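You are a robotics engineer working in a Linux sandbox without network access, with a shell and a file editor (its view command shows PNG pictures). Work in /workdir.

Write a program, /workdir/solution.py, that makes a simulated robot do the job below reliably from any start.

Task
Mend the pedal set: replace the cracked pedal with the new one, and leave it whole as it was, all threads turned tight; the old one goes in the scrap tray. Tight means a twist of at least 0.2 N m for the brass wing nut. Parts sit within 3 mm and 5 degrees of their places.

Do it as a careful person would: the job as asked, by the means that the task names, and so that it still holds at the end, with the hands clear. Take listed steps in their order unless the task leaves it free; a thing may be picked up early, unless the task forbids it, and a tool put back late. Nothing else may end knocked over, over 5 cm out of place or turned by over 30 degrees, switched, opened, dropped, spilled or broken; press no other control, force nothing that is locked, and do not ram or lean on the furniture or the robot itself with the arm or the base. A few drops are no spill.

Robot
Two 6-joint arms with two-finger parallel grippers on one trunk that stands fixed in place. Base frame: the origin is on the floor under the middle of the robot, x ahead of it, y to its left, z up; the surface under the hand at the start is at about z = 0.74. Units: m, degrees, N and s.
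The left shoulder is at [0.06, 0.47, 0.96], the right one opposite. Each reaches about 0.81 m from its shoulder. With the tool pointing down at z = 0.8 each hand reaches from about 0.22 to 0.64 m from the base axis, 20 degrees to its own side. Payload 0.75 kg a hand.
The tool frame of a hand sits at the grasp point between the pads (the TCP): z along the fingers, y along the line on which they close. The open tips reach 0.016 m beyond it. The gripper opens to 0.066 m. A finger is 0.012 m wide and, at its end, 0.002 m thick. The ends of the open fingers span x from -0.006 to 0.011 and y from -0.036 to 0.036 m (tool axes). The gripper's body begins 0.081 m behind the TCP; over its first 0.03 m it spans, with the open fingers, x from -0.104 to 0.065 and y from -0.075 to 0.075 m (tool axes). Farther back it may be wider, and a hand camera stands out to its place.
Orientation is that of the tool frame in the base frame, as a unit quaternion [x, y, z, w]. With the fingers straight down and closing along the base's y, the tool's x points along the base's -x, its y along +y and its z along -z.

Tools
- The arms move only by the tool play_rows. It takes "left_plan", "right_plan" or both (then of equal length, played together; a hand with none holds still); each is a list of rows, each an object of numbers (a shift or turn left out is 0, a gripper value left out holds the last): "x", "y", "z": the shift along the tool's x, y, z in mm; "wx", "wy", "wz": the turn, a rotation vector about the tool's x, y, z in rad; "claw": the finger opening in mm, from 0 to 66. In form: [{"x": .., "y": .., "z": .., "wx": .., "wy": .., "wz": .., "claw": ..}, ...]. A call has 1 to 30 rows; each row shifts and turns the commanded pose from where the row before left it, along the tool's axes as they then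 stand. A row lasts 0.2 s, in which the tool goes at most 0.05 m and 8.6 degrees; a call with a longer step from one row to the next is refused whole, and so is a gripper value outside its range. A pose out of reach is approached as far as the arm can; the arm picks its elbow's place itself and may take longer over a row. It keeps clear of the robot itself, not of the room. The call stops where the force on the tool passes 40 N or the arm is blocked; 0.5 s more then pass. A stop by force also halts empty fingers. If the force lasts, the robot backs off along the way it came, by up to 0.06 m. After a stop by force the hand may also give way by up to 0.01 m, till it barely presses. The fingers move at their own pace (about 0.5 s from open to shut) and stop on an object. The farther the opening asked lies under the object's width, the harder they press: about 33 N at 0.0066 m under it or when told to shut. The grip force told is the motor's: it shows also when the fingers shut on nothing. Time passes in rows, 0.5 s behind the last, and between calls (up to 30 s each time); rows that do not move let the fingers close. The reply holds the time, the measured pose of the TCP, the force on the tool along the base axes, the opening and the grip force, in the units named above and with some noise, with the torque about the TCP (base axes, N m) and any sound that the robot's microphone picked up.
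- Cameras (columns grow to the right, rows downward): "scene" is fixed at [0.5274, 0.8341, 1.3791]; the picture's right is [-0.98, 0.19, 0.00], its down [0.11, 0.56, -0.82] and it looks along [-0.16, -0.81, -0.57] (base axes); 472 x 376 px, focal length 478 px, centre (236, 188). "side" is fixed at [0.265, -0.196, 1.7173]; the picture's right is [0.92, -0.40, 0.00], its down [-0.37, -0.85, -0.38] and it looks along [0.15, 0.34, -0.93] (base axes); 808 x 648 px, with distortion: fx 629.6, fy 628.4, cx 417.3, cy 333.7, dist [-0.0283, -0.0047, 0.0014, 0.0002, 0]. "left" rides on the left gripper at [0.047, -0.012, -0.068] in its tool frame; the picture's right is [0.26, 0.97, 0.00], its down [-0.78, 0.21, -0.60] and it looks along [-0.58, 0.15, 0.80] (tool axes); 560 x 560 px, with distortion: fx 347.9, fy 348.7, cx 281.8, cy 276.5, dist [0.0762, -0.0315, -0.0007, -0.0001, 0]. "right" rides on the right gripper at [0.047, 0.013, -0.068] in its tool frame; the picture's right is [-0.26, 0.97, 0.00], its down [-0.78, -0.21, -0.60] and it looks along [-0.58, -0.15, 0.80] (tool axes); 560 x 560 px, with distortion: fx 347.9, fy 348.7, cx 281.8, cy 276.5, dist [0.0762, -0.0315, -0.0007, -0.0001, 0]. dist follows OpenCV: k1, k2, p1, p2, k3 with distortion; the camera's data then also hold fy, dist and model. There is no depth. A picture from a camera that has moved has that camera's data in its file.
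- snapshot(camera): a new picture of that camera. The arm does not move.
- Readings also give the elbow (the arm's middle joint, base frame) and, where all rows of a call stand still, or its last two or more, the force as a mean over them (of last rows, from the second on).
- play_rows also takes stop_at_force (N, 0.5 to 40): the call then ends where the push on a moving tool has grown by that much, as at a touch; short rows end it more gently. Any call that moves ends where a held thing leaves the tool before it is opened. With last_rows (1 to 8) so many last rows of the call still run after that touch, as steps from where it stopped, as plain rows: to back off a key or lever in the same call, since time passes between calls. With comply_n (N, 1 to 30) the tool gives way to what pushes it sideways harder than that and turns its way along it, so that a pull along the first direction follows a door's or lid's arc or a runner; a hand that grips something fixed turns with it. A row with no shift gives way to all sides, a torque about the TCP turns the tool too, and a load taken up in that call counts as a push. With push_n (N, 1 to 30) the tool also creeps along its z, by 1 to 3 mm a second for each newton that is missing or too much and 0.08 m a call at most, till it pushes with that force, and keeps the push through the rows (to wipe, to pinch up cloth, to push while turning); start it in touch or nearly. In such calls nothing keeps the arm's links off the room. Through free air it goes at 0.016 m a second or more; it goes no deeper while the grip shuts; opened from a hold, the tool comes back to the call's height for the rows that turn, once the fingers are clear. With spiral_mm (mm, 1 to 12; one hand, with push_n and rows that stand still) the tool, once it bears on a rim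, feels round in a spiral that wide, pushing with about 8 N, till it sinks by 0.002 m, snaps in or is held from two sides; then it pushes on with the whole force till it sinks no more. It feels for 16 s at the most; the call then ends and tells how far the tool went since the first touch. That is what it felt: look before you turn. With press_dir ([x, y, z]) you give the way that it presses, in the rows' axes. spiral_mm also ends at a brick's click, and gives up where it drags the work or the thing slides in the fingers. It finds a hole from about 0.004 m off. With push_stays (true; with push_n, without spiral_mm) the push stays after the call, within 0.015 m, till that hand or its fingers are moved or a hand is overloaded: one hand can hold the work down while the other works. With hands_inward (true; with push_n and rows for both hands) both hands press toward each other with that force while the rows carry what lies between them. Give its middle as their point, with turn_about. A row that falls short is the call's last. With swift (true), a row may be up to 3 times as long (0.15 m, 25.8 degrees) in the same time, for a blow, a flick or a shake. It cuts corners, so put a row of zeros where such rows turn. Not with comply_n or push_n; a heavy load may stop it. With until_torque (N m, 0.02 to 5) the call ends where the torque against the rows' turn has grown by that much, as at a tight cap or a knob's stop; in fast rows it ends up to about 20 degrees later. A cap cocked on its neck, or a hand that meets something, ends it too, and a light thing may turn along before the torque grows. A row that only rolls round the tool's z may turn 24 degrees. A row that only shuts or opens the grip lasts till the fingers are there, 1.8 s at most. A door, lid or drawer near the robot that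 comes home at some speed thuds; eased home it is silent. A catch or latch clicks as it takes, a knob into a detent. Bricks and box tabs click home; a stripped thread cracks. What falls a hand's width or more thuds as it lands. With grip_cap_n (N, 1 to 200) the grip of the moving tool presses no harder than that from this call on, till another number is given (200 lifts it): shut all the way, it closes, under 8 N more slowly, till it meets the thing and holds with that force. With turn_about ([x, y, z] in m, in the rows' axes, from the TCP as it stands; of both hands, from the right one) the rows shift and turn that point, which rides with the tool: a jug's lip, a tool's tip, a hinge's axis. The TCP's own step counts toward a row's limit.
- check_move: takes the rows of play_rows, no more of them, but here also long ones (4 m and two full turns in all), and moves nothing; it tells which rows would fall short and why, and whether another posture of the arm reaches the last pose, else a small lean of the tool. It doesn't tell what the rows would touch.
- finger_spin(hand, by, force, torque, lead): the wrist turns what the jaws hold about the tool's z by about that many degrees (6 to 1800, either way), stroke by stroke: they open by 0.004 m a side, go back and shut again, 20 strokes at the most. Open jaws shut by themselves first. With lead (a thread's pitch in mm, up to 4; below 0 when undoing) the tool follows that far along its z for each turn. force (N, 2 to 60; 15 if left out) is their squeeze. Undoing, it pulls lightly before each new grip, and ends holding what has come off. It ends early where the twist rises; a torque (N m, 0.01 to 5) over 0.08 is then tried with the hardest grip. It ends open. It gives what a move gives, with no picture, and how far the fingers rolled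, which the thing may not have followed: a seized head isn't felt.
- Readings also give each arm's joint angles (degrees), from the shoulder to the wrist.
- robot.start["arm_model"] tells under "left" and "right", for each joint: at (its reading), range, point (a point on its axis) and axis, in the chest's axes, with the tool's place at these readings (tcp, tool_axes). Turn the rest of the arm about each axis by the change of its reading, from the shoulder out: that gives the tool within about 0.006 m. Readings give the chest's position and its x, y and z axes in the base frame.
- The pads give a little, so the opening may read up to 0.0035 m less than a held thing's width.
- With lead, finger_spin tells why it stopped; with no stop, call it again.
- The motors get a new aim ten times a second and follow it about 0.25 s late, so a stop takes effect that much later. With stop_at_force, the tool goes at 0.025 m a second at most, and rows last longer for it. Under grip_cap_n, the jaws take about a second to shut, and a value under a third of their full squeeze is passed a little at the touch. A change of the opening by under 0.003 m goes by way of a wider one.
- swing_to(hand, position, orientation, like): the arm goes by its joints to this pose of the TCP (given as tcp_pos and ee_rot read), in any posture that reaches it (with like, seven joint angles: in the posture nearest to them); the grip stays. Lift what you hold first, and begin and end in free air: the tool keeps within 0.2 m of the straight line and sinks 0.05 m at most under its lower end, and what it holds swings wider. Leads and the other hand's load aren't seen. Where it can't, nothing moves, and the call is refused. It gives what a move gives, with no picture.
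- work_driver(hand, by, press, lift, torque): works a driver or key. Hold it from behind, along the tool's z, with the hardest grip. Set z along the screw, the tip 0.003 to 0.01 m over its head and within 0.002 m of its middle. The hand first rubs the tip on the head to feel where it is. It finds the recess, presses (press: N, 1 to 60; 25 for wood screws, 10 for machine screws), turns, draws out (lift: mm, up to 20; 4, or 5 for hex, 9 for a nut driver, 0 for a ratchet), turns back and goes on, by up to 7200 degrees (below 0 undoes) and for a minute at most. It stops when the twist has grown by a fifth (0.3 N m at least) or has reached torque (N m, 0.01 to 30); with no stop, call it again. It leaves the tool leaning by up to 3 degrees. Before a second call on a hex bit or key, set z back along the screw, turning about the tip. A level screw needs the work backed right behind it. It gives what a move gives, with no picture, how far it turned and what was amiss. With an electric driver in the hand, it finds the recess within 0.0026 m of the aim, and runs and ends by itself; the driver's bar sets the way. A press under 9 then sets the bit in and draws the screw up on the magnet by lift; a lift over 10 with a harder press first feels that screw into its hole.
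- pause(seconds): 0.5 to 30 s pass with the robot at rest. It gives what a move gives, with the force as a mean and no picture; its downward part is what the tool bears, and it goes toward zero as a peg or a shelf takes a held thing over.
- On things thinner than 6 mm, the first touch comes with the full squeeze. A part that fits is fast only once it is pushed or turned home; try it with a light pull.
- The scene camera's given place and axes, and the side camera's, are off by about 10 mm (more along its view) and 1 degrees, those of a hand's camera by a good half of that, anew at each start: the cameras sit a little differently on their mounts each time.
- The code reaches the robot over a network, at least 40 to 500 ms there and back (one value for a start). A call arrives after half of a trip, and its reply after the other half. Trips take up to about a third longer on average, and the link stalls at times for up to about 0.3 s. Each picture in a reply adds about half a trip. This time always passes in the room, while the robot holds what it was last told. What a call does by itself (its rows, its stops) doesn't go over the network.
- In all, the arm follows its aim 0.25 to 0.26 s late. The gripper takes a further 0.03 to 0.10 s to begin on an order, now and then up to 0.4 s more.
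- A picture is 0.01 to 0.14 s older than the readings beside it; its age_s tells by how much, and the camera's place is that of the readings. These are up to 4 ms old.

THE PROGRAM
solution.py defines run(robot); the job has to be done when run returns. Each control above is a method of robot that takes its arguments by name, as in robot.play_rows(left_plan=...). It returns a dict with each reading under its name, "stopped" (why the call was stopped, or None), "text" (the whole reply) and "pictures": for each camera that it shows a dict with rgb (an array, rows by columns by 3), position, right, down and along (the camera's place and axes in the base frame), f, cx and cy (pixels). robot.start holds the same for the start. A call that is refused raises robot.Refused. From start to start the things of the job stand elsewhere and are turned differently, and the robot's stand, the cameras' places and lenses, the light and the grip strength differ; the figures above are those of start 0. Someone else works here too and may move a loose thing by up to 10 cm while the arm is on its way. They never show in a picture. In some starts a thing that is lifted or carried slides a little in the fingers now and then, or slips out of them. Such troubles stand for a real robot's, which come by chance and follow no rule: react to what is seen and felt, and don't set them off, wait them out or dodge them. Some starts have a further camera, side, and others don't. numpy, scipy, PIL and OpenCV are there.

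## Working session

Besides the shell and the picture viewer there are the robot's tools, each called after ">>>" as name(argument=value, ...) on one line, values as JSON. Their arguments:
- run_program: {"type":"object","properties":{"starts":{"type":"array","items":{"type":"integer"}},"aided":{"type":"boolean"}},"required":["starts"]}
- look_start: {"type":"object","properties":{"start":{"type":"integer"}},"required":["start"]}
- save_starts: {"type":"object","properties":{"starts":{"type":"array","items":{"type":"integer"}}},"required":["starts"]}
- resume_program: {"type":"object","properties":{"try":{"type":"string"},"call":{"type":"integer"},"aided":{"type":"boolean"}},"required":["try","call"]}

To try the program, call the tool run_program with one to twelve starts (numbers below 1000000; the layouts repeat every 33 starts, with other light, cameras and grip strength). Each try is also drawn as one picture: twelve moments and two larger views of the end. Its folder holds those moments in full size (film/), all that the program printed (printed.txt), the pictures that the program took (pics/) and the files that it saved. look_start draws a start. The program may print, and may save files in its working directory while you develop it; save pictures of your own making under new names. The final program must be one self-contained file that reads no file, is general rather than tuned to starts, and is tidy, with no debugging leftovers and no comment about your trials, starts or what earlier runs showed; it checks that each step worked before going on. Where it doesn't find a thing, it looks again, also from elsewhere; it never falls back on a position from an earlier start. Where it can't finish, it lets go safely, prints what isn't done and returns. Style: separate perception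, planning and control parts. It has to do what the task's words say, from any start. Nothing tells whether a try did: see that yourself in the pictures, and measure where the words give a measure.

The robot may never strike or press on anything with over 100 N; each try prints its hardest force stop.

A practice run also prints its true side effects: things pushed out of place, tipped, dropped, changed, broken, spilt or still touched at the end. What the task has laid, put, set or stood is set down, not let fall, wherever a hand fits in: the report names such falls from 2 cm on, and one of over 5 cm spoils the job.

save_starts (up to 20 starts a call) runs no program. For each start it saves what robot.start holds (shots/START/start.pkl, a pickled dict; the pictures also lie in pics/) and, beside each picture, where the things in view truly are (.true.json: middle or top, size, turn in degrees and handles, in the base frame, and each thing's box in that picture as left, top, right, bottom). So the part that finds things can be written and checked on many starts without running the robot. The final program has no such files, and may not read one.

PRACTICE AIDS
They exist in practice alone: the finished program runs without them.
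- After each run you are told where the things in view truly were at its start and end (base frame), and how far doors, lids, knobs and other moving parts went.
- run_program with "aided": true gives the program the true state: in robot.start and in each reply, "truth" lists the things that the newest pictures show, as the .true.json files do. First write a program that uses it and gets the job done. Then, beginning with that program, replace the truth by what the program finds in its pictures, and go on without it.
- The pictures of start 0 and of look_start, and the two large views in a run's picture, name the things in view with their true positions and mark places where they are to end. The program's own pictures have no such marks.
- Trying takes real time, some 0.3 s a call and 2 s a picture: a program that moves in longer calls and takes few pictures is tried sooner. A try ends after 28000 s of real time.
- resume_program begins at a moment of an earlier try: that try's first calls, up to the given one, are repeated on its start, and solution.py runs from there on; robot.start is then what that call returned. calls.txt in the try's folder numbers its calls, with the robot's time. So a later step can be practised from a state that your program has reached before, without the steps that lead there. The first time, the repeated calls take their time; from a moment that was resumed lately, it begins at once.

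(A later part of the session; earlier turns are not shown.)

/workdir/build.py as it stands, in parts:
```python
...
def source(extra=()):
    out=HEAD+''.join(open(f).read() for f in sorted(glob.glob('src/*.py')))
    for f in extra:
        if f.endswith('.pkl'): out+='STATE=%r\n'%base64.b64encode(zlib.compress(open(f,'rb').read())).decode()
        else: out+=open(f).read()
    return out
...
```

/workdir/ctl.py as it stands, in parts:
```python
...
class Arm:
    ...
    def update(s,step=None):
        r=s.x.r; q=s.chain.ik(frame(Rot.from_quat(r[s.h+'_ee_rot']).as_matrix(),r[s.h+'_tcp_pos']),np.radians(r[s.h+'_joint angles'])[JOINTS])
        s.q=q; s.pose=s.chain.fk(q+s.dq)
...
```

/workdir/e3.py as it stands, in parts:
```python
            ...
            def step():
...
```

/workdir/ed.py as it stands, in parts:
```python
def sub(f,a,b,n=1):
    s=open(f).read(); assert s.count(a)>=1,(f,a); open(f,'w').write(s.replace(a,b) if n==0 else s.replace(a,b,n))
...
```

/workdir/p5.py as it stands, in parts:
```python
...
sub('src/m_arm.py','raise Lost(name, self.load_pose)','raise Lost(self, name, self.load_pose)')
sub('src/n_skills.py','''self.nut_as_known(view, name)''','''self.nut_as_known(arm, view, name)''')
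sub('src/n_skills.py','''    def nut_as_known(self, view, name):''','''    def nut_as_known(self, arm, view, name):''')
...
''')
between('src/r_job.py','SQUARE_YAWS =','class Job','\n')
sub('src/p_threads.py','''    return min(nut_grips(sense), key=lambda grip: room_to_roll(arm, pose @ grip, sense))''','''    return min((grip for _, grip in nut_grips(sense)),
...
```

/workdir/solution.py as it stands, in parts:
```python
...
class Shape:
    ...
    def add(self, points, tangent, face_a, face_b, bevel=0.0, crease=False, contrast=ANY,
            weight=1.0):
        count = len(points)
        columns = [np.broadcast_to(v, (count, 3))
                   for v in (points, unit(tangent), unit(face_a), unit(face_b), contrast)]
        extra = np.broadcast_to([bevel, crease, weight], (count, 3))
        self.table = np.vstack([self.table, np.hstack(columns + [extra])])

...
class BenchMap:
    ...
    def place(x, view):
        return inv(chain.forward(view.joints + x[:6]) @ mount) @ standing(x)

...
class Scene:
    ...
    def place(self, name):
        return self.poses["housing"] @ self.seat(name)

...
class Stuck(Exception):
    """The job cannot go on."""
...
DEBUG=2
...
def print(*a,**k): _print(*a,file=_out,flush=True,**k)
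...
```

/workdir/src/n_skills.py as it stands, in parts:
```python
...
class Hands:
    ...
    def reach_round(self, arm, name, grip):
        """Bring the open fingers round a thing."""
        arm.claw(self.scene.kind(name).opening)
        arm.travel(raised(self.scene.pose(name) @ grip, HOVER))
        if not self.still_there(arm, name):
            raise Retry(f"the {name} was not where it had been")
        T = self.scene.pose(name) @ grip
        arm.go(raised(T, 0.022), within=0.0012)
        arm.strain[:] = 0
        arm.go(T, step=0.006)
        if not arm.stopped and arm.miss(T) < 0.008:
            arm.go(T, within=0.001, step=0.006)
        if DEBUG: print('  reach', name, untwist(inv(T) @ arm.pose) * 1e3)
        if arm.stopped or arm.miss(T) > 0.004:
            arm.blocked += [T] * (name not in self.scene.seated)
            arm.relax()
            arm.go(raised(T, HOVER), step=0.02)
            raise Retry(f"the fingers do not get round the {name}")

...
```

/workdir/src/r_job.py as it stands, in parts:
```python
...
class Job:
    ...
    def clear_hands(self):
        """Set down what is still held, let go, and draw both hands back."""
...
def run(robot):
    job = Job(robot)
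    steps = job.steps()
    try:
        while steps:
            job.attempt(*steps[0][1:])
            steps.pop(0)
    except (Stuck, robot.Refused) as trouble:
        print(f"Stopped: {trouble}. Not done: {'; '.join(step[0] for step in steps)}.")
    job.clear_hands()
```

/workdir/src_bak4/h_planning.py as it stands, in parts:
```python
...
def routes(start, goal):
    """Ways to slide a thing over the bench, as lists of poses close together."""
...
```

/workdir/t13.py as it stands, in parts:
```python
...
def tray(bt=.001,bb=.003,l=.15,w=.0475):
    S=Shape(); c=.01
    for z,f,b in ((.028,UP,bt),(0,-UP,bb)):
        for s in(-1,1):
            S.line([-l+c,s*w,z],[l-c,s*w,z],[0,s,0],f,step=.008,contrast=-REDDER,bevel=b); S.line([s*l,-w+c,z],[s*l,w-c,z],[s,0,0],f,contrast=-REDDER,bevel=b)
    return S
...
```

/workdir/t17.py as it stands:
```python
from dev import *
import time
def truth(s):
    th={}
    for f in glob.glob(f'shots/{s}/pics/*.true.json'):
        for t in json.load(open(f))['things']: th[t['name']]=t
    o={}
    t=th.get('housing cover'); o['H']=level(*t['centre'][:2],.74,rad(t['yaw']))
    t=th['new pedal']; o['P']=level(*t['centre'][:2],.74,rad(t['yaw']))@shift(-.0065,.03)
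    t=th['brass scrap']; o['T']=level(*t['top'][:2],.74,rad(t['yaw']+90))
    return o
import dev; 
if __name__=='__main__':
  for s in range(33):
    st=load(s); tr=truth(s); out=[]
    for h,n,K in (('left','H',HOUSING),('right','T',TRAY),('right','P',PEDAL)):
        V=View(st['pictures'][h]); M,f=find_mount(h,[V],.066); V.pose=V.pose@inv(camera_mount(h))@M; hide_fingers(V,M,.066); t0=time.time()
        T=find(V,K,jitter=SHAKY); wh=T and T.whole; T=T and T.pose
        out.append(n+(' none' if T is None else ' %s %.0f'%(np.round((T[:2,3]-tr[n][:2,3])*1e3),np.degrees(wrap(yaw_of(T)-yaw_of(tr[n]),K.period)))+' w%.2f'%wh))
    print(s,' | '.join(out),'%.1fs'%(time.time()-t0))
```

```bash
cd /workdir && cat src/h_planning.py
```

```text
# ======================================================================================
# Planning: viewpoints, grips, places and routes
# ======================================================================================

HOVER = 0.055
CLEAR_HEIGHT = BENCH + HANDLE_TOP + 0.02
EASY_REACH = 0.47
RUN_IN = 0.045
HAND_BODY = slice(36)               # those of the hand's points that are not on the fingers
ON, OFF = 1, -1
SQUARE_YAWS = rad([0, 90, 180, -90])
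HAND_FOR = {"cover": "left", "bar": "left", "left nut": "left", "right nut": "right",
            "old pedal": "right", "new pedal": "right"}


@cache
def hand_points(width):
    """Points on the camera, the gripper's body and the fingers, in tool axes."""
    camera = [(x, y, z) for x, z in ((0.03, -0.055), (0.068, -0.05)) for y in (-0.035, 0.0, 0.035)]
    body = list(product(np.linspace(-0.104, 0.065, 6), np.linspace(-0.075, 0.075, 5), [-0.081]))
    zs = np.linspace(FINGER_TIP, -0.068, 9)
    out, *ends = (np.interp(-zs, (-FINGER_TIP, 0, 0.03, 0.06), values) for values in (
        (0.001, 0.009, 0.022, 0.035), (-0.005, -0.009, -0.02, -0.03), (0.008, 0.011, 0.018, 0.025)))
    return np.vstack([camera, body, *(np.c_[x, side * (width / 2 + out), zs]
                                      for side in (-1, 1) for x in ends)])


def lowest_of_body(T):
    return apply(T, hand_points(OPEN)[HAND_BODY])[:, 2].min()


def gap_to(points, things):
    """The least distance from the points to the solids of the things, up to 0.05 m."""
    least = 0.05
    for shape, pose in things:
        p, solids = apply(inv(pose), points), np.asarray(shape.solids)
        near = ((solids[:, 0] < p.max(0) + least) & (solids[:, 1] > p.min(0) - least)).all(1)
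        outside = np.maximum(solids[near, 0] - p[:, None], p[:, None] - solids[near, 1]).clip(0)
        least = np.linalg.norm(outside, axis=2).min(initial=least)
    return least


def overhang(T):
    """How far the hand reaches over the back of the zone, where an instruction card leans."""
    points = apply(T, hand_points(OPEN))
    return max(0.0, (points[:, 0] - 0.62 - 0.36 * (points[:, 2] - BENCH)).max())


def viewpoints(arm, target, distances, pitches, leans):
    """Tool poses in free air from which the camera has the target above the fingertips."""
    for yaw, distance, pitch, lean in product(range(-180, 180, 20), distances, pitches, leans):
        R = downward([0, 0, 0], rad(yaw), rad(pitch))[:3, :3] @ rotation([rad(lean), 0, 0])
        T = frame(R, target - R @ apply(arm.mount, distance * unit([0, -0.2, 1])))
        if (arm.chain.stretch(T) < -0.012 and T[0, 3] > 0.2 and not overhang(T)
                and apply(T, hand_points(OPEN))[:, 2].min() > CLEAR_HEIGHT):
            yield T


def overviews(arm, points, distance):
    """Viewpoints that show the points well, the best first, each from another side."""
    def cost(T):
        uv = arm.lens.pixels(apply(inv(T @ arm.mount), points))
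        sight = points.mean(0) - apply(T, arm.mount[:3, 3])
        turn = norm(rotvec(T[:3, :3].T @ now[:3, :3]))
        return (-4 * sample(arm.lens.free, uv).mean() + unit(sight)[2] + 2 * norm(sight)
                + 0.15 * turn)

    now, given = arm.pose, []
    choices = viewpoints(arm, points.mean(0), (distance, 1.25 * distance), (-12, 0, 12, 24, 34),
                         (-15, 0, 15))
    for T in sorted(choices, key=cost):
        if all(abs(wrap(yaw_of(T) - yaw)) > rad(50) for yaw in given) and arm.margin(T) > 0.01:
            given.append(yaw_of(T))
            yield T


def calibration_views(arm, target, count):
    """The viewpoints that tell most about the joints' offsets, in a handy order."""
    def knowledge(T):
        _, J = arm.chain.forward(arm.solve(T), True)
        turn = J[3:]
        move = J[:3] + np.cross(turn.T, target - T[:3, 3]).T
        J = np.c_[np.r_[move, turn], np.eye(6)[:, [0, 1, 5]]] / np.repeat([0.0006, 0.003], 3)[:, None]
        return J.T @ J

    choices = list(viewpoints(arm, target, (0.24, 0.3), (0, 14, 26), (-16, 0, 16)))
    choices = [T for T in choices[::max(1, len(choices) // 90)] if arm.margin(T) > 0.012]
    gains = [knowledge(T) for T in choices]
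    known, picked = np.diag(np.r_[OFFSET_SPREAD, 1, 1, 1] ** -2.0), []
    while gains and len(picked) < count:
        k = int(np.argmax([np.linalg.slogdet(known + gain)[1] for gain in gains]))
        known = known + gains.pop(k)
        picked.append(choices.pop(k))
    picked.sort(key=lambda T: arm.solve(T)[5])
    return picked if arm.joints[5] < 0 else picked[::-1]


def grips(kind, pitches=(0,), leans=(0,), alongs=(0.0,), flip_cost=0.0):
    """Ways to hold a thing, each with its cost: the tool's pose in the thing's frame."""
    pads = shift(z=FINGER_TIP - 0.004)
    lowest = apply(kind.grip, hand_points(kind.opening))[:, 2].min()
    for flip, pitch, lean, along in product((0, 1), pitches, leans, alongs):
        turn = rotation([0, 0, flip * np.pi]) @ rotation([0, rad(pitch), 0])
        grip = kind.grip @ shift(along) @ pads @ frame(turn @ rotation([rad(lean), 0, 0])) @ inv(pads)
        sunk = lowest - apply(grip, hand_points(kind.opening))[:, 2].min()
        yield (flip * flip_cost + (abs(pitch) + 3 * abs(lean)) / 15 + abs(along) / 0.05,
               raised(grip, max(0.0, sunk - 0.0005)))


def nut_grips(sense, pitches=(0,)):
    """The grips on the hub's flats that suit turning it on or off."""
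    return [(cost, level(0, 0, 0, -sense * FLATS) @ grip) for cost, grip in grips(NUT, pitches)]


def grip_works(arm, kind, T, things, clearance=0.004):
    if max(arm.chain.stretch(T), arm.chain.stretch(raised(T, HOVER))) > -0.005:
        return False
    return (lowest_of_body(T) > BENCH + 0.012
            and all(norm(untwist(inv(T) @ other) * [1, 1, 1, .05, .05, .05]) > 0.012
                    for other in arm.blocked)
            and gap_to(apply(T, hand_points(kind.opening)), things) > clearance
            and arm.margin(T) > 0.005)


def choose_grip(arm, kind, choices, stations, clearance=0.004):
    """The cheapest grip that works at each station (a pose, the things round it), with its cost."""
    best = (np.inf, None)
    for cost, grip in sorted(choices, key=lambda choice: choice[0]):
        if cost < best[0] and all(grip_works(arm, kind, pose @ grip, things, clearance)
                                  for pose, things in stations):
            rolls = np.array([arm.solve(pose @ grip)[5] for pose, _ in stations])
            cost += (0.3 * abs(np.diff(rolls)).sum() + 0.05 * abs(rolls[0] - arm.joints[5])
                     + 60 * max(overhang(pose @ grip) for pose, _ in stations))
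            best = min(best, (cost, grip), key=lambda choice: choice[0])
    return best


def places(bench, arm, kind, things, source, yaws, least=0.011):
    """Poses on the bench with room for a thing and in easy reach, the best first."""
    room, found = bench.room(things), []
    half = int(np.linalg.norm(kind.shape.corners[..., :2], axis=2).max() / bench.CELL) + 2
    for yaw in yaws:
        turned = level(0, 0, 0, yaw)
        mask = fill_hulls(np.zeros((2 * half + 1,) * 2, np.uint8),
                          apply(turned, kind.shape.corners)[..., :2] / bench.CELL + half)
        gap = cv2.erode(room, mask, borderValue=0)[::2, ::2]
        spots, gap = bench.grid[::2, ::2][gap > least], gap[gap > least]
        reach = np.linalg.norm((spots + apply(turned, kind.grip[:3, 3]) - arm.chain.shoulder)[:, :2],
                               axis=1)
        cost = (3 * np.maximum(reach - EASY_REACH, 0) + 8 * np.maximum(0.025 - gap, 0)
                + np.linalg.norm(spots[:, :2] - source[:2, 3], axis=1)
                + 0.02 * abs(wrap(yaw - yaw_of(source))))
        found += [(c, *spot, yaw) for c, spot in zip(cost, spots)]
    found = np.array(sorted(found)).reshape(-1, 5)[:, 1:]
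    while len(found):
        yield level(*found[0])
        found = found[abs(found - found[0]).max(1) > 0.01]


def plan_spots(scene, arms, names, things, fingers, clearance):
    """For each of the parts a spot to wait on and the grip to bring it there, or None.

    `fingers` holds the points where a hand will be at work; the spots keep clear of them.
    """
    if not names:
        return {}
    name, tried = names[0], []
    arm, kind, source = arms[HAND_FOR[name]], KINDS[name], scene.pose(name)
    uses = [nut_grips(OFF), nut_grips(ON)] if kind is NUT else [list(grips(kind))]
    for spot in islice(places(scene.bench, arm, kind, things, source, SQUARE_YAWS), 400):
        if (any(norm((spot - other)[:2, 3]) < 0.02 for other in tried)
                or any(gap_to(points, [(kind.shape, spot)]) < 0.008 for points in fingers)):
            continue
        found = [choose_grip(arm, kind, choices, [(source, []), (spot, things)], clearance)[1]
                 for choices in uses]
        if all(grip is not None for grip in found):
            more = [apply(spot @ grip, hand_points(kind.opening)) for grip in found]
            rest = plan_spots(scene, arms, names[1:], things + [(kind.shape, spot)], fingers + more,
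                              clearance)
            if rest is not None:
                return {name: (spot, found[0]), **rest}
            tried.append(spot)
            if len(tried) == 2 * len(names):
                break
    return None


def curve(start, goal, bends=(0, 0, 0)):
    """Poses close together from start to goal; `bends` make x, y or the turn come early or late."""
    move = np.r_[(goal - start)[:2, 3], wrap(yaw_of(goal) - yaw_of(start))]
    t = np.linspace(0, 1, int(max(norm(move[:2]) / 0.02, abs(move[2]) / rad(4))) + 2)[:, None]
    return [level(*(start[:2, 3] + [x, y]), BENCH, yaw_of(start) + turn)
            for x, y, turn in (t + np.array(bends) * t * (1 - t)) * move]


def gaps_along(bench, room, shape, route):
    return np.array([room[bench.footprint([(shape, pose)]) > 0].min(initial=1.0) for pose in route])


def best_route(bench, start, goal, things):
    """A roomy way to slide the housing, and the least gap along it.

    The housing turns easily only while it slides, and stops where it should only at the end of
    an even sweep: so the turn is spread over the way, which ends with a straight run-in.
    """
    def cost(route):
        steps = np.array([untwist(inv(a) @ b) for a, b in zip(route, route[1:])])
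        lengths = np.linalg.norm(steps[:, :2], axis=1)
        lack = np.maximum(0.03 - gaps_along(bench, room, HOUSING.shape, route), 0)
        return (1e4 * (lack ** 2).max() + 1e4 * (lack ** 2).mean() + 8 * lengths.sum()
                + 0.1 * (abs(steps[:, 5]) / (lengths + 0.002)).max())

    room = bench.room(things, edge=False)
    nearest = min(start[0, 3], goal[0, 3]) - 0.001
    corners = [shift(*way) @ goal for way in circle(RUN_IN, 8) if goal[0, 3] + way[0] > nearest]
    route = min((curve(start, corner, bends) + curve(corner, goal)[1:] for corner in corners
                 for bends in product((0, -1, 1), (0, -1, 1), (0, -0.6, 0.6))), key=cost)
    return route, gaps_along(bench, room, HOUSING.shape, route).min()


def work_pose(scene, right):
    """Where the housing is in reach of both hands, with room for a pedal beside the tray."""
    tray_edge = apply(scene.poses["tray"], TRAY.shape.corners)[..., 1].max()
    pose = level(max(0.355, scene.bench.front + HALF_WIDTH + 0.015),
                 np.clip(tray_edge + 0.225, 0.025, 0.095), BENCH, -np.pi / 2)
    while max(right.chain.stretch(raised(pose @ scene.seat(name) @ KINDS[name].grip, HOVER))
              for name in ("right nut", "new pedal")) > -0.013 and pose[1, 3] > -0.02:
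        pose = shift(y=-0.002) @ pose
    return pose


def plan_lift(scene, arms, name, first, suits):
    """Hand, grip and goal for lifting a part to a place that `suits`, or None.

    The places in `first` are tried before all others.
    """
    kind, pose, things = KINDS[name], scene.poses[name], scene.things(name)
    obstacles = things + scene.bench.clutter()
    yaws = rad([-90, 90, -80, 100, -100, 80]) if kind is PEDAL else SQUARE_YAWS
    pitches, alongs = range(-30, 31, 10), (0, -0.012, 0.012, -0.025, -0.035 if kind is PEDAL else 0.025)
    ways = nut_grips(ON, pitches) if kind is NUT else list(grips(kind, pitches, alongs=alongs))
    for clearance, hand in product((0.004, 0.001), sorted(arms, key=lambda h: h != HAND_FOR[name])):
        arm = arms[hand]
        choices = [way for way in ways if grip_works(arm, kind, pose @ way[1], obstacles, clearance)]
        goals = places(scene.bench, arms[HAND_FOR[name]], kind, things, pose, yaws)
        for goal in [*first, *islice(goals, 200)] if choices else ():
            _, grip = choose_grip(arm, kind, choices, [(pose, []), (goal, obstacles)])
            if grip is not None and suits(goal):
                return hand, grip, goal
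    return None


def nut_pinch(pose, turn, pitch):
    """The tool's pose for taking a nut however it lies: by its wing tips, or across its hub."""
    middle = apply(pose, [0, 0, 0.0148 if turn % 180 else 0.005])
    ground = max(apply(pose, NUT.shape.points)[:, 2].min(), BENCH)
    T = downward([0, 0, 0], yaw_of(pose) + rad(turn), rad(pitch))
    low, high = sorted(apply(T, FINGER_EDGES[0] * [1, 0, 1]), key=lambda corner: corner[2])
    pad = low + (high - low) * max(0.18, 0.5 - abs(pitch) / 60)
    depth = max(ground - 0.0005, middle[2] - 0.004 - 0.02 * abs(pose[2, 0]))
    return shift(*(middle - pad)[:2], depth - low[2]) @ T


def plan_righting(scene, arms, name):
    """Hand, hold, grip and goal that stand a fallen nut up, or else lay it where that can be done.

    The hand can lean farthest when it sets the nut down on an end of the closed housing.
    """
    def works(arm, hold, T, clearance):
        return (not overhang(T) and grip_works(arm, hold, T, obstacles, clearance)
                and arm.margin(raised(T, 0.11)) > 0.005)

    def handy(arm, goal):
        pinches = (nut_pinch(goal, turn, pitch) for turn in (90, -90) for pitch in (-35, 35))
        return any(T[:2, 2] @ goal[:2, 2] < 0.05 and works(arm, WINGS, T, 0.008) for T in pinches)

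    pose, things = scene.poses[name], scene.things(name)
    obstacles, plans = things + scene.bench.clutter(), []
    pitches, steep = (0, -12, 12, -24, 24, -35, 35), (-50, 50, -64, 64)
    for hand, turn, pitch in product(arms, (0, 90, 180, -90), pitches):
        hold, T = WINGS if turn % 180 else NUT, nut_pinch(pose, turn, pitch)
        if works(arms[hand], hold, raised(T, 0.004), 0.002):
            for end in pitches + steep if hold is WINGS else [pitch]:
                lying = downward([0, 0, 0], 0, rad(end)) @ inv(T) @ pose
                tilt = tilt_of(lying)
                cost = (max(tilt, rad(12)) + 0.2 * (end in steep) if tilt < rad(34)
                        else 1 + abs(tilt - min(tilt_of(pose), rad(125))) + (hold is NUT))
                cost += 0.1 * rad(abs(pitch) + abs(end)) + 0.05 * (hand != HAND_FOR[name])
                if tilt < rad(34) or end not in steep:
                    plans.append((cost, hand, hold, inv(pose) @ T, end, lying))
    for _, hand, hold, grip, end, lying in sorted(plans, key=lambda plan: plan[0])[:30]:
        arm, tips = arms[hand], apply(lying @ grip, FINGER_EDGES[0] * [1, 0, 1])
        lying = shift(*-lying[:2, 3], -np.r_[apply(lying, NUT.shape.points), tips][:, 2].min()) @ lying
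        spots = ([scene.place(name) @ shift(0, -0.042)] if end in steep else
                 islice(places(scene.bench, arm, NUT, things, pose, [0.0], 0.035), 0, 300, 6))
        for spot, yaw in product(spots, rad(np.arange(0, 360, 10 if end in steep else 30))):
            goal = spot @ level(0, 0, 0, yaw) @ lying
            if (works(arm, WINGS, goal @ grip, 0.005 if end in steep else 0.008)
                    and (tilt_of(goal) < rad(34) or handy(arm, goal))):
                return hand, hold, grip, goal
    return None


def plan_toppling(scene, arms, name):
    """Hand, hold, grip and goal that set a long part down aslant, so that it falls off its side."""
    kind, pose, things = KINDS[name], scene.poses[name], scene.things(name)
    obstacles, hold = things + scene.bench.clutter(), replace(kind, width=0.012, opening=0.034)
    side = max((-1, 1), key=lambda side: (pose @ rolled(kind, side * np.pi / 2))[2, 2])
    ways = [(cost, rolled(kind, side * np.pi / 2) @ grip) for cost, grip in
            grips(hold, range(-30, 31, 10), (0, -12, 12), (0, -0.012, -0.025, -0.04, 0.06))]
    for hand in sorted(arms, key=lambda hand: hand != HAND_FOR[name]):
        arm = arms[hand]
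        choices = [way for way in ways if grip_works(arm, hold, pose @ way[1], obstacles, 0.002)]
        spots = places(scene.bench, arm, kind, things, pose, SQUARE_YAWS)
        for spot in islice(spots, 300) if choices else ():
            goal = spot @ rolled(kind, -side * rad(57))
            goal = raised(goal, BENCH - apply(goal, kind.shape.points)[:, 2].min())
            if (grip := choose_grip(arm, hold, choices, [(pose, []), (goal, obstacles)])[1]) is not None:
                return hand, hold, grip, goal
    return None


def plan_slide(scene, arms, name):
    """Hand, grip and route that slide a part to where its own hand can lift it, or None."""
    def trouble(T):
        far = np.linalg.norm(apply(T, wrists) - chain.shoulder, axis=1).min() - chain.span
        cramped = 0.05 - sample(room, ((apply(T, kind.grip[:3, 3])[:2] - bench.corner) / bench.CELL)[::-1])
        return max(far, -0.04) + max(cramped, 0)

    bench, kind, pose, things = scene.bench, KINDS[name], scene.poses[name], scene.things(name)
    chain = arms[HAND_FOR[name]].chain
    wrists = [apply(raised(grip, HOVER), [0, 0, -chain.hand_length])
              for _, grip in grips(kind, (-20, 0, 20))]
    room, plans = bench.room(things, edge=False), []
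    least = min(0.012, *gaps_along(bench, room, kind.shape, [pose]))
    steps = np.arange(-0.14, 0.141, 0.02)
    goals = [shift(x, y) @ pose @ level(0, 0, 0, rad(turn))
             for x, y, turn in product(steps, steps, (0, -20, 20, -40, 40))]
    goals = [(trouble(T) + 0.1 * norm(untwist(inv(pose) @ T) * [1, 1, 0, 0, 0, 0.2]), T)
             for T in goals if trouble(T) < trouble(pose) - 0.008
             and apply(T, kind.shape.corners)[..., 0].min() > bench.corner[0]]
    goals = [(cost, curve(pose, T)) for cost, T in sorted(goals, key=lambda goal: goal[0])]
    goals = [goal for goal in goals if gaps_along(bench, room, kind.shape, goal[1]).min() >= least]
    choices = sorted(grips(kind, range(-30, 31, 10), (0, -12, 12, -22, 22), kind.alongs),
                     key=lambda choice: choice[0])
    for hand, arm in arms.items():
        usable = (choice for choice in choices if grip_works(arm, kind, pose @ choice[1], things))
        for grip_cost, grip in islice(usable, 12):
            for cost, route in goals:
                if (all(grip_works(arm, kind, T @ grip, things) for T in route[::-3])
                        and abs(arm.solve(route[-1] @ grip) - arm.solve(pose @ grip))[5] < 2):
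                    plans.append((cost + 0.004 * grip_cost, hand, grip, route))
                    break
    return min(plans, key=lambda plan: plan[0])[1:] if plans else None
```

```bash
cd /workdir && grep -n -B6 -A8 "the right nut is not where" runs/039_start41/trace.txt | cut -c1-170; grep -n -B7 -A6 "do not get round" runs/039_start44/trace.txt | cut -c1-170; grep -h "  tight" runs/039_*/trace.txt | sed 's/\[.*\]//' | tr '\n' ';'; grep -h "^  \[" runs/039_*/trace.txt | sed 's/^  \[[0-9]*\]//; s/[0-9.]\+/N/g' | sort | uniq -c | sort -rn | head -5 | cut -c1-200
```

```text
139-  width 0.012
140-   stroke 0.012 [-0.39  0.11 -0.5   0.39 -0.11 -1.55]
141-  width 0.0118
142-  pull [ 0.29 -0.29  5.33] [-2.4 -3.4 -5. ]
143-  held firm 0.88 58 [ 0.47  0.1   1.64  1.24 -2.31 17.17] slid 0.82 54 [-0.05  0.04  1.56 -0.2  34.98 15.02] 
144-  held firm 0.88 58 [ 0.04  0.06  0.18  1.34 -4.88  6.15] slid 0.91 61 [ 0.1   0.07  0.08  1.17 -4.35  6.82] 
145:again: the right nut is not where it should be
146-CHECKPOINT drop420 call 420
147- seek housing True (array([379.24,  78.15]), '-91.2', '0.82')
148-  fallen [351.54 -99.98 739.14] -67 2 0.96 242 [0.98 0.94 0.96] 12 next 0.83
149-  fallen [350.81 -99.13 737.86] 113 2 0.95 397 [0.94 0.93 0.97 0.93 0.96] 15 next 0.77
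150- seek right nut True (array([350.55, -98.6 ]), '113.7', '1.00')
151-CHECKPOINT 5 call 438
152-== take_off_cover call 438 t 694 cpu 85
153-  track share 0.97 n 110 [-2.67 -1.49 -8.55] [0.31 0.32 1.4 ]
181-again: the new pedal was not where it had been
182- seek housing True (array([355.16,  24.58]), '-89.6', '0.95')
183- seek new pedal True (array([ 364.44, -144.85]), '-87.5', '1.00')
184- lift right [-0.03 -0.   -0.    0.    0.35  0.  ] [ 0.42 -0.15] -80.0
185-  recheck new pedal [ 0.19 -1.06 -4.  ]
186-  [447] right hand out of reach, approached as far as the arm can: row 4 (row 4: the arm would meet the robot's body; short by 0.005 m and 0.0 degrees)
187-  reach new pedal [ 3.8  -1.02 -9.43 10.95  2.09  3.49]
188:again: the fingers do not get round the new pedal
189- seek housing True (array([355.22,  24.51]), '-89.6', '0.95')
190- seek new pedal True (array([ 367.19, -144.61]), '-87.7', '1.00')
191- lift right [-0.04  0.   -0.    0.55 -0.    3.09] [ 0.43 -0.16] -90.0
192-  recheck new pedal [ 0.19 -1.96 -5.49]
193-  reach new pedal [ 0.07 -0.43  0.45 -1.59 -0.06 -0.49]
194-  width 0.0156
  tight 0.17  91 0.0126;  tight 0.18  64 0.0131;  tight 0.16  110 0.0122;  tight 0.15  64 0.0133;  tight 0.16  54 0.0125;  tight 0.14  62 0.0127;  tight 0.15  67 0.0125;  tight 0.13  55 0.0124;  tight 0.15  55 0.0121;  tight 0.15  63 0.0134;  tight 0.18  53 0.0121;  tight 0.15  60 0.0133;  tight 0.16  65 0.0128;  tight 0.14  77 0.0133;  tight 0.12  47 0.0123;  tight 0.15  63 0.0135;  tight 0.17  64 0.0132;  tight 0.13  73 0.0121;  tight 0.11  50 0.0123;  tight 0.12  70 0.0123;  tight 0.13  52 0.0121;  tight 0.15  76 0.0135;  tight 0.18  110 0.0122;  tight 0.16  58 0.0123;     12  stopped in row N (right hand): the torque grew by the amount asked; the commanded pose is now the measured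 one
     12  stopped in row N (left hand): the torque grew by the amount asked; the commanded pose is now the measured one
      1  stopped in row N (right hand): the held thing left the tool; the commanded pose is now the measured one
      1  right hand out of reach, approached as far as the arm can: row N (row N: the arm would meet the robot's body; short by N m and N degrees)
```

```bash
cd /workdir && cat dry.py; cat ed.py
```

```text
import sys,time
from t17 import *
import dev
class Fake:
    def __init__(s,st): s.start=st
LOG=[]; ROUTES=[[]]; import os; STOP=int(os.environ.get('STOP',99))
def follow(self,way,lead=1.0,**o):
    for q in way:
        lim=self.chain.limits
        if (q<lim[:,0]).any() or (q>lim[:,1]).any(): LOG.append('LIMIT %s'%np.degrees(q).round())
        if abs(q-self.joints).max()>rad(30): LOG.append('JUMP %s %s'%(np.degrees(self.joints).round(),np.degrees(q).round()))
        self.joints=q
Arm.follow=follow
def claw(s,w): s.load=None; s.width=max(w,s.exp)
Arm.claw=claw
Arm.roll=lambda s,a,**o:s.follow([s.joints+np.eye(6)[5]*a*s.chain.roll_sense*k/8 for k in range(1,9)])
Arm.relax=lambda s:None
def play(s,rows,**o):
    s.n=getattr(s,'n',0)+1; s.stopped=None; s.torque=np.array([0,0,.1 if o else .9]); s.roll(sum(r.get('wz',0) for r in rows))
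    if o and s.n%16>11: s.stopped='t'
Arm.play=play
def look(self,arm,T=None):
    if T is not None: arm.travel(T)
Hands.look=look
def still(self,arm,name): arm.exp=KINDS[name].width; return True
Arm.exp=0
Hands.still_there=still
dev.aim=lambda h,a:None
Hands.agree=lambda s,n,b:s.seek(s.use('left'),n)
Hands.map_bench=lambda s:None
Arm.look=lambda s:None
dev.find_dragged=lambda v,k,e:e
dev.held_elsewhere=lambda *a:False
dev.is_below=lambda *a:True
dev.in_bearing=lambda *a:True
dev.dull_slots=lambda *a:[]
def setup(s,edit=None):
    st=load(s); tr=truth(s); J=Job(Fake(st)); P=dict(housing=tr['H'],tray=tr['T']); P['new pedal']=tr['P']
    if edit: edit(P)
    J.scene.bench=BenchMap({8:.3,31:.2}.get(s,tr['T'][0,3]-.225))
    g=J.scene.bench.grid; ty=round((tr['T'][1,3]+.002)/.05)*.05-.002 if s not in(8,31) else -.302; tx=tr['T'][0,3]
    card=max(.63,max(apply(P[n],KINDS[n].shape.corners)[...,0].max() for n in ('housing','new pedal'))+.02)
    J.scene.bench.bare=(g[...,1]>ty-.095)&(g[...,1]<ty+.74)&~((abs(g[...,1]-ty-.696)<.014)&(abs(g[...,0]-tx)<.13))&(g[...,0]<card)
    def seek(self,arm,name):
        T=self.scene.poses.setdefault(name,P.get(name)); n=len(list(islice(overviews(arm,apply(T,KINDS[name].shape.corners).reshape(-1,3),.29),2)))
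        if n<2: LOG.append('FEW VIEWS %s %d'%(name,n))
        return T
    def calibrate(self,arm,name):
        V=calibration_views(arm,apply(self.seek(arm,name),[0,0,.04]),6); 
        if len(V)<6: LOG.append('CAL %d'%len(V))
        for T in V: arm.travel(T)
        return []
    Hands.seek=seek; Hands.spot=lambda s,a,n:seek(s,a,n) is not None; Hands.calibrate=calibrate; dev.right_way_round=lambda v,h:h; dev.tarnished_slot=lambda v,h:.06
    return J
def picture(J,ims):
    b=J.scene.bench; im=np.dstack([b.bare*120+60]*3).astype(np.uint8)
    im[b.footprint([(HOUSING.shape,T) for T in ROUTES[-1]])>0]=(120,120,200); im[b.footprint([(HOUSING.shape,J.home)])>0]=(150,150,220); im[b.footprint([(PEDAL.shape,J.p0)])>0]=(150,220,220)
    for (n,T),c in zip(J.scene.poses.items(),[(130,70,30),(200,30,30),(255,220,0),(255,0,255),(0,0,255),(170,100,50),(255,255,200),(0,90,0)]): im[b.footprint([(KINDS[n].shape,T)])>0]=c
    im=cv2.resize(np.ascontiguousarray(im[::-1,::-1]),None,fx=1.25,fy=1.25,interpolation=cv2.INTER_NEAREST); ims.append(np.pad(im,((2,2),(2,2),(0,0))))
if __name__=='__main__':
    ims=[]; S=list(map(int,sys.argv[1:])) or range(33); dev.DEBUG=len(S)==1
    for s in S:
        LOG.clear(); t0=time.time(); J=setup(s); J.p0=truth(s)['P']
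        sl=Hands.slide; Hands.slide=lambda self,arm,name,g,r,w=.004,sl=sl:(ROUTES.append(r) if name=='housing' else 0,LOG.append('slide %s %s'%(arm.hand,name)),sl(self,arm,name,g,r))
        try:
            for k,(w,f,*a) in enumerate(J.steps()):
                J.attempt(f,*a)
                if k==7: picture(J,ims)
                if k==STOP: break
        except Stuck as e: LOG.append('STUCK %s'%e)
        Hands.slide=sl
        print(s,'%.0fs'%(time.time()-t0),[l for l in LOG if l!='slide left housing'][:5],flush=True); len(ims)<S.index(s)+1 and picture(J,ims); cv2.putText(ims[-1],str(s),(3,14),0,.5,(255,0,0),2)
    save(os.environ.get('OUT','v/m.png'),montage(ims,5))
def sub(f,a,b,n=1):
    s=open(f).read(); assert s.count(a)>=1,(f,a); open(f,'w').write(s.replace(a,b) if n==0 else s.replace(a,b,n))
def between(f,a,b,new):
    s=open(f).read(); i=s.index(a); j=s.index(b,i+1) if b else len(s); open(f,'w').write(s[:i]+new+s[j:])
```

```bash
cd /workdir && python3 - <<'EOF'
from ed import *
sub('src/r_job.py','''    except (Stuck, robot.Refused) as trouble:
        print(f"Stopped: {trouble}. Not done: {'; '.join(step[0] for step in steps)}.")
    job.clear_hands()
''','''    except Exception as trouble:        # whatever stops the job, the hands must still let go
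        print(f"Stopped: {trouble}. Not done: {'; '.join(step[0] for step in steps)}.")
    job.clear_hands()
    if not steps:
        print("The pedal set is mended, and the cracked pedal is in the scrap tray.")
''')
sub('src/n_skills.py','''        """Bring the open fingers round a thing."""
''','''        """Bring the open fingers round a thing."""
        if grip is None:
            raise Stuck(f"the {name} is out of reach")
''')
open('final.py','w').write('''import re,build
DOC=\'\'\'"""Mends the pedal set: the cracked pedal goes in the scrap tray, the new one in its place.

The housing is first slid to where both hands reach it. Wing nuts, cover and bar come off, the
pedals are changed, the parts go back on, the nuts are turned tight, and the housing is slid back.

Perception fits outline models of the things to the pictures of the hand cameras, after finding
from those pictures how the cameras and joints truly sit. Planning chooses viewpoints, grips,
places on the bench and routes. Control moves the soft arms, and checks each step by eye or feel.
"""

\'\'\'
s=DOC+re.sub(r'^ *if DEBUG.*\\n','',build.source(),flags=re.M).rstrip()+'\\n'
assert 'DEBUG' not in s
open('solution.py','w').write(s)
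import ast,collections
t=ast.parse(s); used=collections.Counter(); defs=set()
for n in ast.walk(t):
    if isinstance(n,ast.Name): (used.update([n.id]) if isinstance(n.ctx,ast.Load) else defs.add(n.id))
    elif isinstance(n,ast.Attribute): (used.update([n.attr]) if isinstance(n.ctx,ast.Load) else defs.add(n.attr))
    elif isinstance(n,(ast.FunctionDef,ast.ClassDef)): defs.add(n.name)
    elif isinstance(n,ast.AnnAssign): defs.add(n.target.id)
print('unused',sorted(d for d in defs if not used[d]))
L=s.split('\\n'); print(len(L),'lines; >100:',sum(len(l)>100 for l in L),'max',max(map(len,L)))
''')
EOF
python3 final.py; python3 -m pyflakes solution.py; grep -n "\.force\|\.spread\|\.whole" solution.py; awk 'length>100{print NR": "$0}' solution.py | cut -c1-125
```

```text
unused ['_', 'force', 'run', 'stroke']
2652 lines; >100: 31 max 110
1624:        self.force, self.torque = np.array(told("force")), np.array(told("wrist_torque"))
1884:            if seen and (seen.whole > 0.85 or aimed and norm((seen.pose - guess)[:2, 3]) < 0.02):
504:     for middle, half, front, back in ((0.003, 0.0095, -0.102, -0.082), (0.008, 0.014, -0.122, -0.102),
505:                                       (0.0135, 0.0165, -0.14, -0.122), (0.016, 0.013, -0.152, -0.14)):
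578:         shape.box([x - 0.0025, PIVOT_Y - 0.0025, BAR_SEAT], [x + 0.0025, PIVOT_Y + 0.0025, STUD_TOP],
626: BAR = Kind(bar_shape(), np.pi, downward([0, 0, 0.0185]), 0.0232, 0.044, (0, -0.05, 0.05, -0.09, 0.09))
827:         return np.where(seen, white - np.maximum(np.roll(white, 6), np.roll(white, -6)), np.nan)[8:-8]
833:     score = np.where(np.isnan(both).any(0), 0.6 * np.nan_to_num(both).sum(0), np.nan_to_num(both).min(0))
858:                         for x, z, pitch in starts for spin in ((0, -22, 22) if kind is NUT else (0,)))
861:     expected, sliding, slides = (expected, None, (-0.006, 0.006)) if pinned is None else (pinned, 0.0003, [0])
866:         slid, other = best(product((-0.02, -0.01, 0, 0.01, 0.02), (0, 0.005), range(-32, 33, 8)), 0.003)
924:     inside = fill_hulls(np.zeros(red.shape, np.uint8), view.pixels(corners)[..., ::-1]) * view.free > 0
1008:         like = np.maximum(4 * log @ [-1, 2, -1], 4 * log[..., 1] - 21).clip(0, 1) * (log[..., 1] > 4)
1029:     return [level(0, 0, 0, yaw + turn[2]) @ frame(rotation([*turn[:2], 0])) @ rolled(kind, rad(roll))
1302:         J = np.c_[np.r_[move, turn], np.eye(6)[:, [0, 1, 5]]] / np.repeat([0.0006, 0.003], 3)[:, None]
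1323:         grip = kind.grip @ shift(along) @ pads @ frame(turn @ rotation([rad(lean), 0, 0])) @ inv(pads)
1367:         reach = np.linalg.norm((spots + apply(turned, kind.grip[:3, 3]) - arm.chain.shoulder)[:, :2],
1459:     pitches, alongs = range(-30, 31, 10), (0, -0.012, 0.012, -0.025, -0.035 if kind is PEDAL else 0.025)
1463:         choices = [way for way in ways if grip_works(arm, kind, pose @ way[1], obstacles, clearance)]
1512:         lying = shift(*-lying[:2, 3], -np.r_[apply(lying, NUT.shape.points), tips][:, 2].min()) @ lying
1537:             if (grip := choose_grip(arm, hold, choices, [(pose, []), (goal, obstacles)])[1]) is not None:
1546:         cramped = 0.05 - sample(room, ((apply(T, kind.grip[:3, 3])[:2] - bench.corner) / bench.CELL)[::-1])
1861:         """Look for a thing on the bench, where it was or else anywhere in the zone; True if found."""
1997:         return seen.pose if seen and apart(seen.pose, guess) < 0.012 + 0.03 * (kind is NUT) else None
2141:             arm.go_by([shift(*(run_up * back)) @ holding(route[-1]), holding(route[-1])], step=0.008)
2248:                 and (gate != gates[0] or len(points) == 1 or swing_in(hands, arm, seat, gate[0], points)))
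2260:             if off[:, 2].mean() < 0.004 and off[:, 2].max() < 0.006 and abs(off[:, :2]).max() < 0.0065:
2399:                 *((f"put in the {name}", self.put_in, name) for name in ("new pedal", "bar", "cover")),
2400:                 *((f"screw on the {name}", self.fasten, name) for name in ("left nut", "right nut")),
2427:         self.attempt(hands.agree, shared, {"housing": "left", "tray": "right", "new pedal": "right"})
2462:         spots = [self.spots[name][0] @ turn for turn in (np.eye(4), HALF_TURN)] if name in self.spots else []
2480:             if (kind is NUT or tilt_of(pose) > rad(45)) and (plan := planner(scene, hands.arms, name)):
2525:         if yaw_of(inv(grip) @ inv(arm.held)) ** 2 > (np.pi / 2) ** 2 and KINDS[arm.load] is not COVER:
python3.13: No module named pyflakes
```

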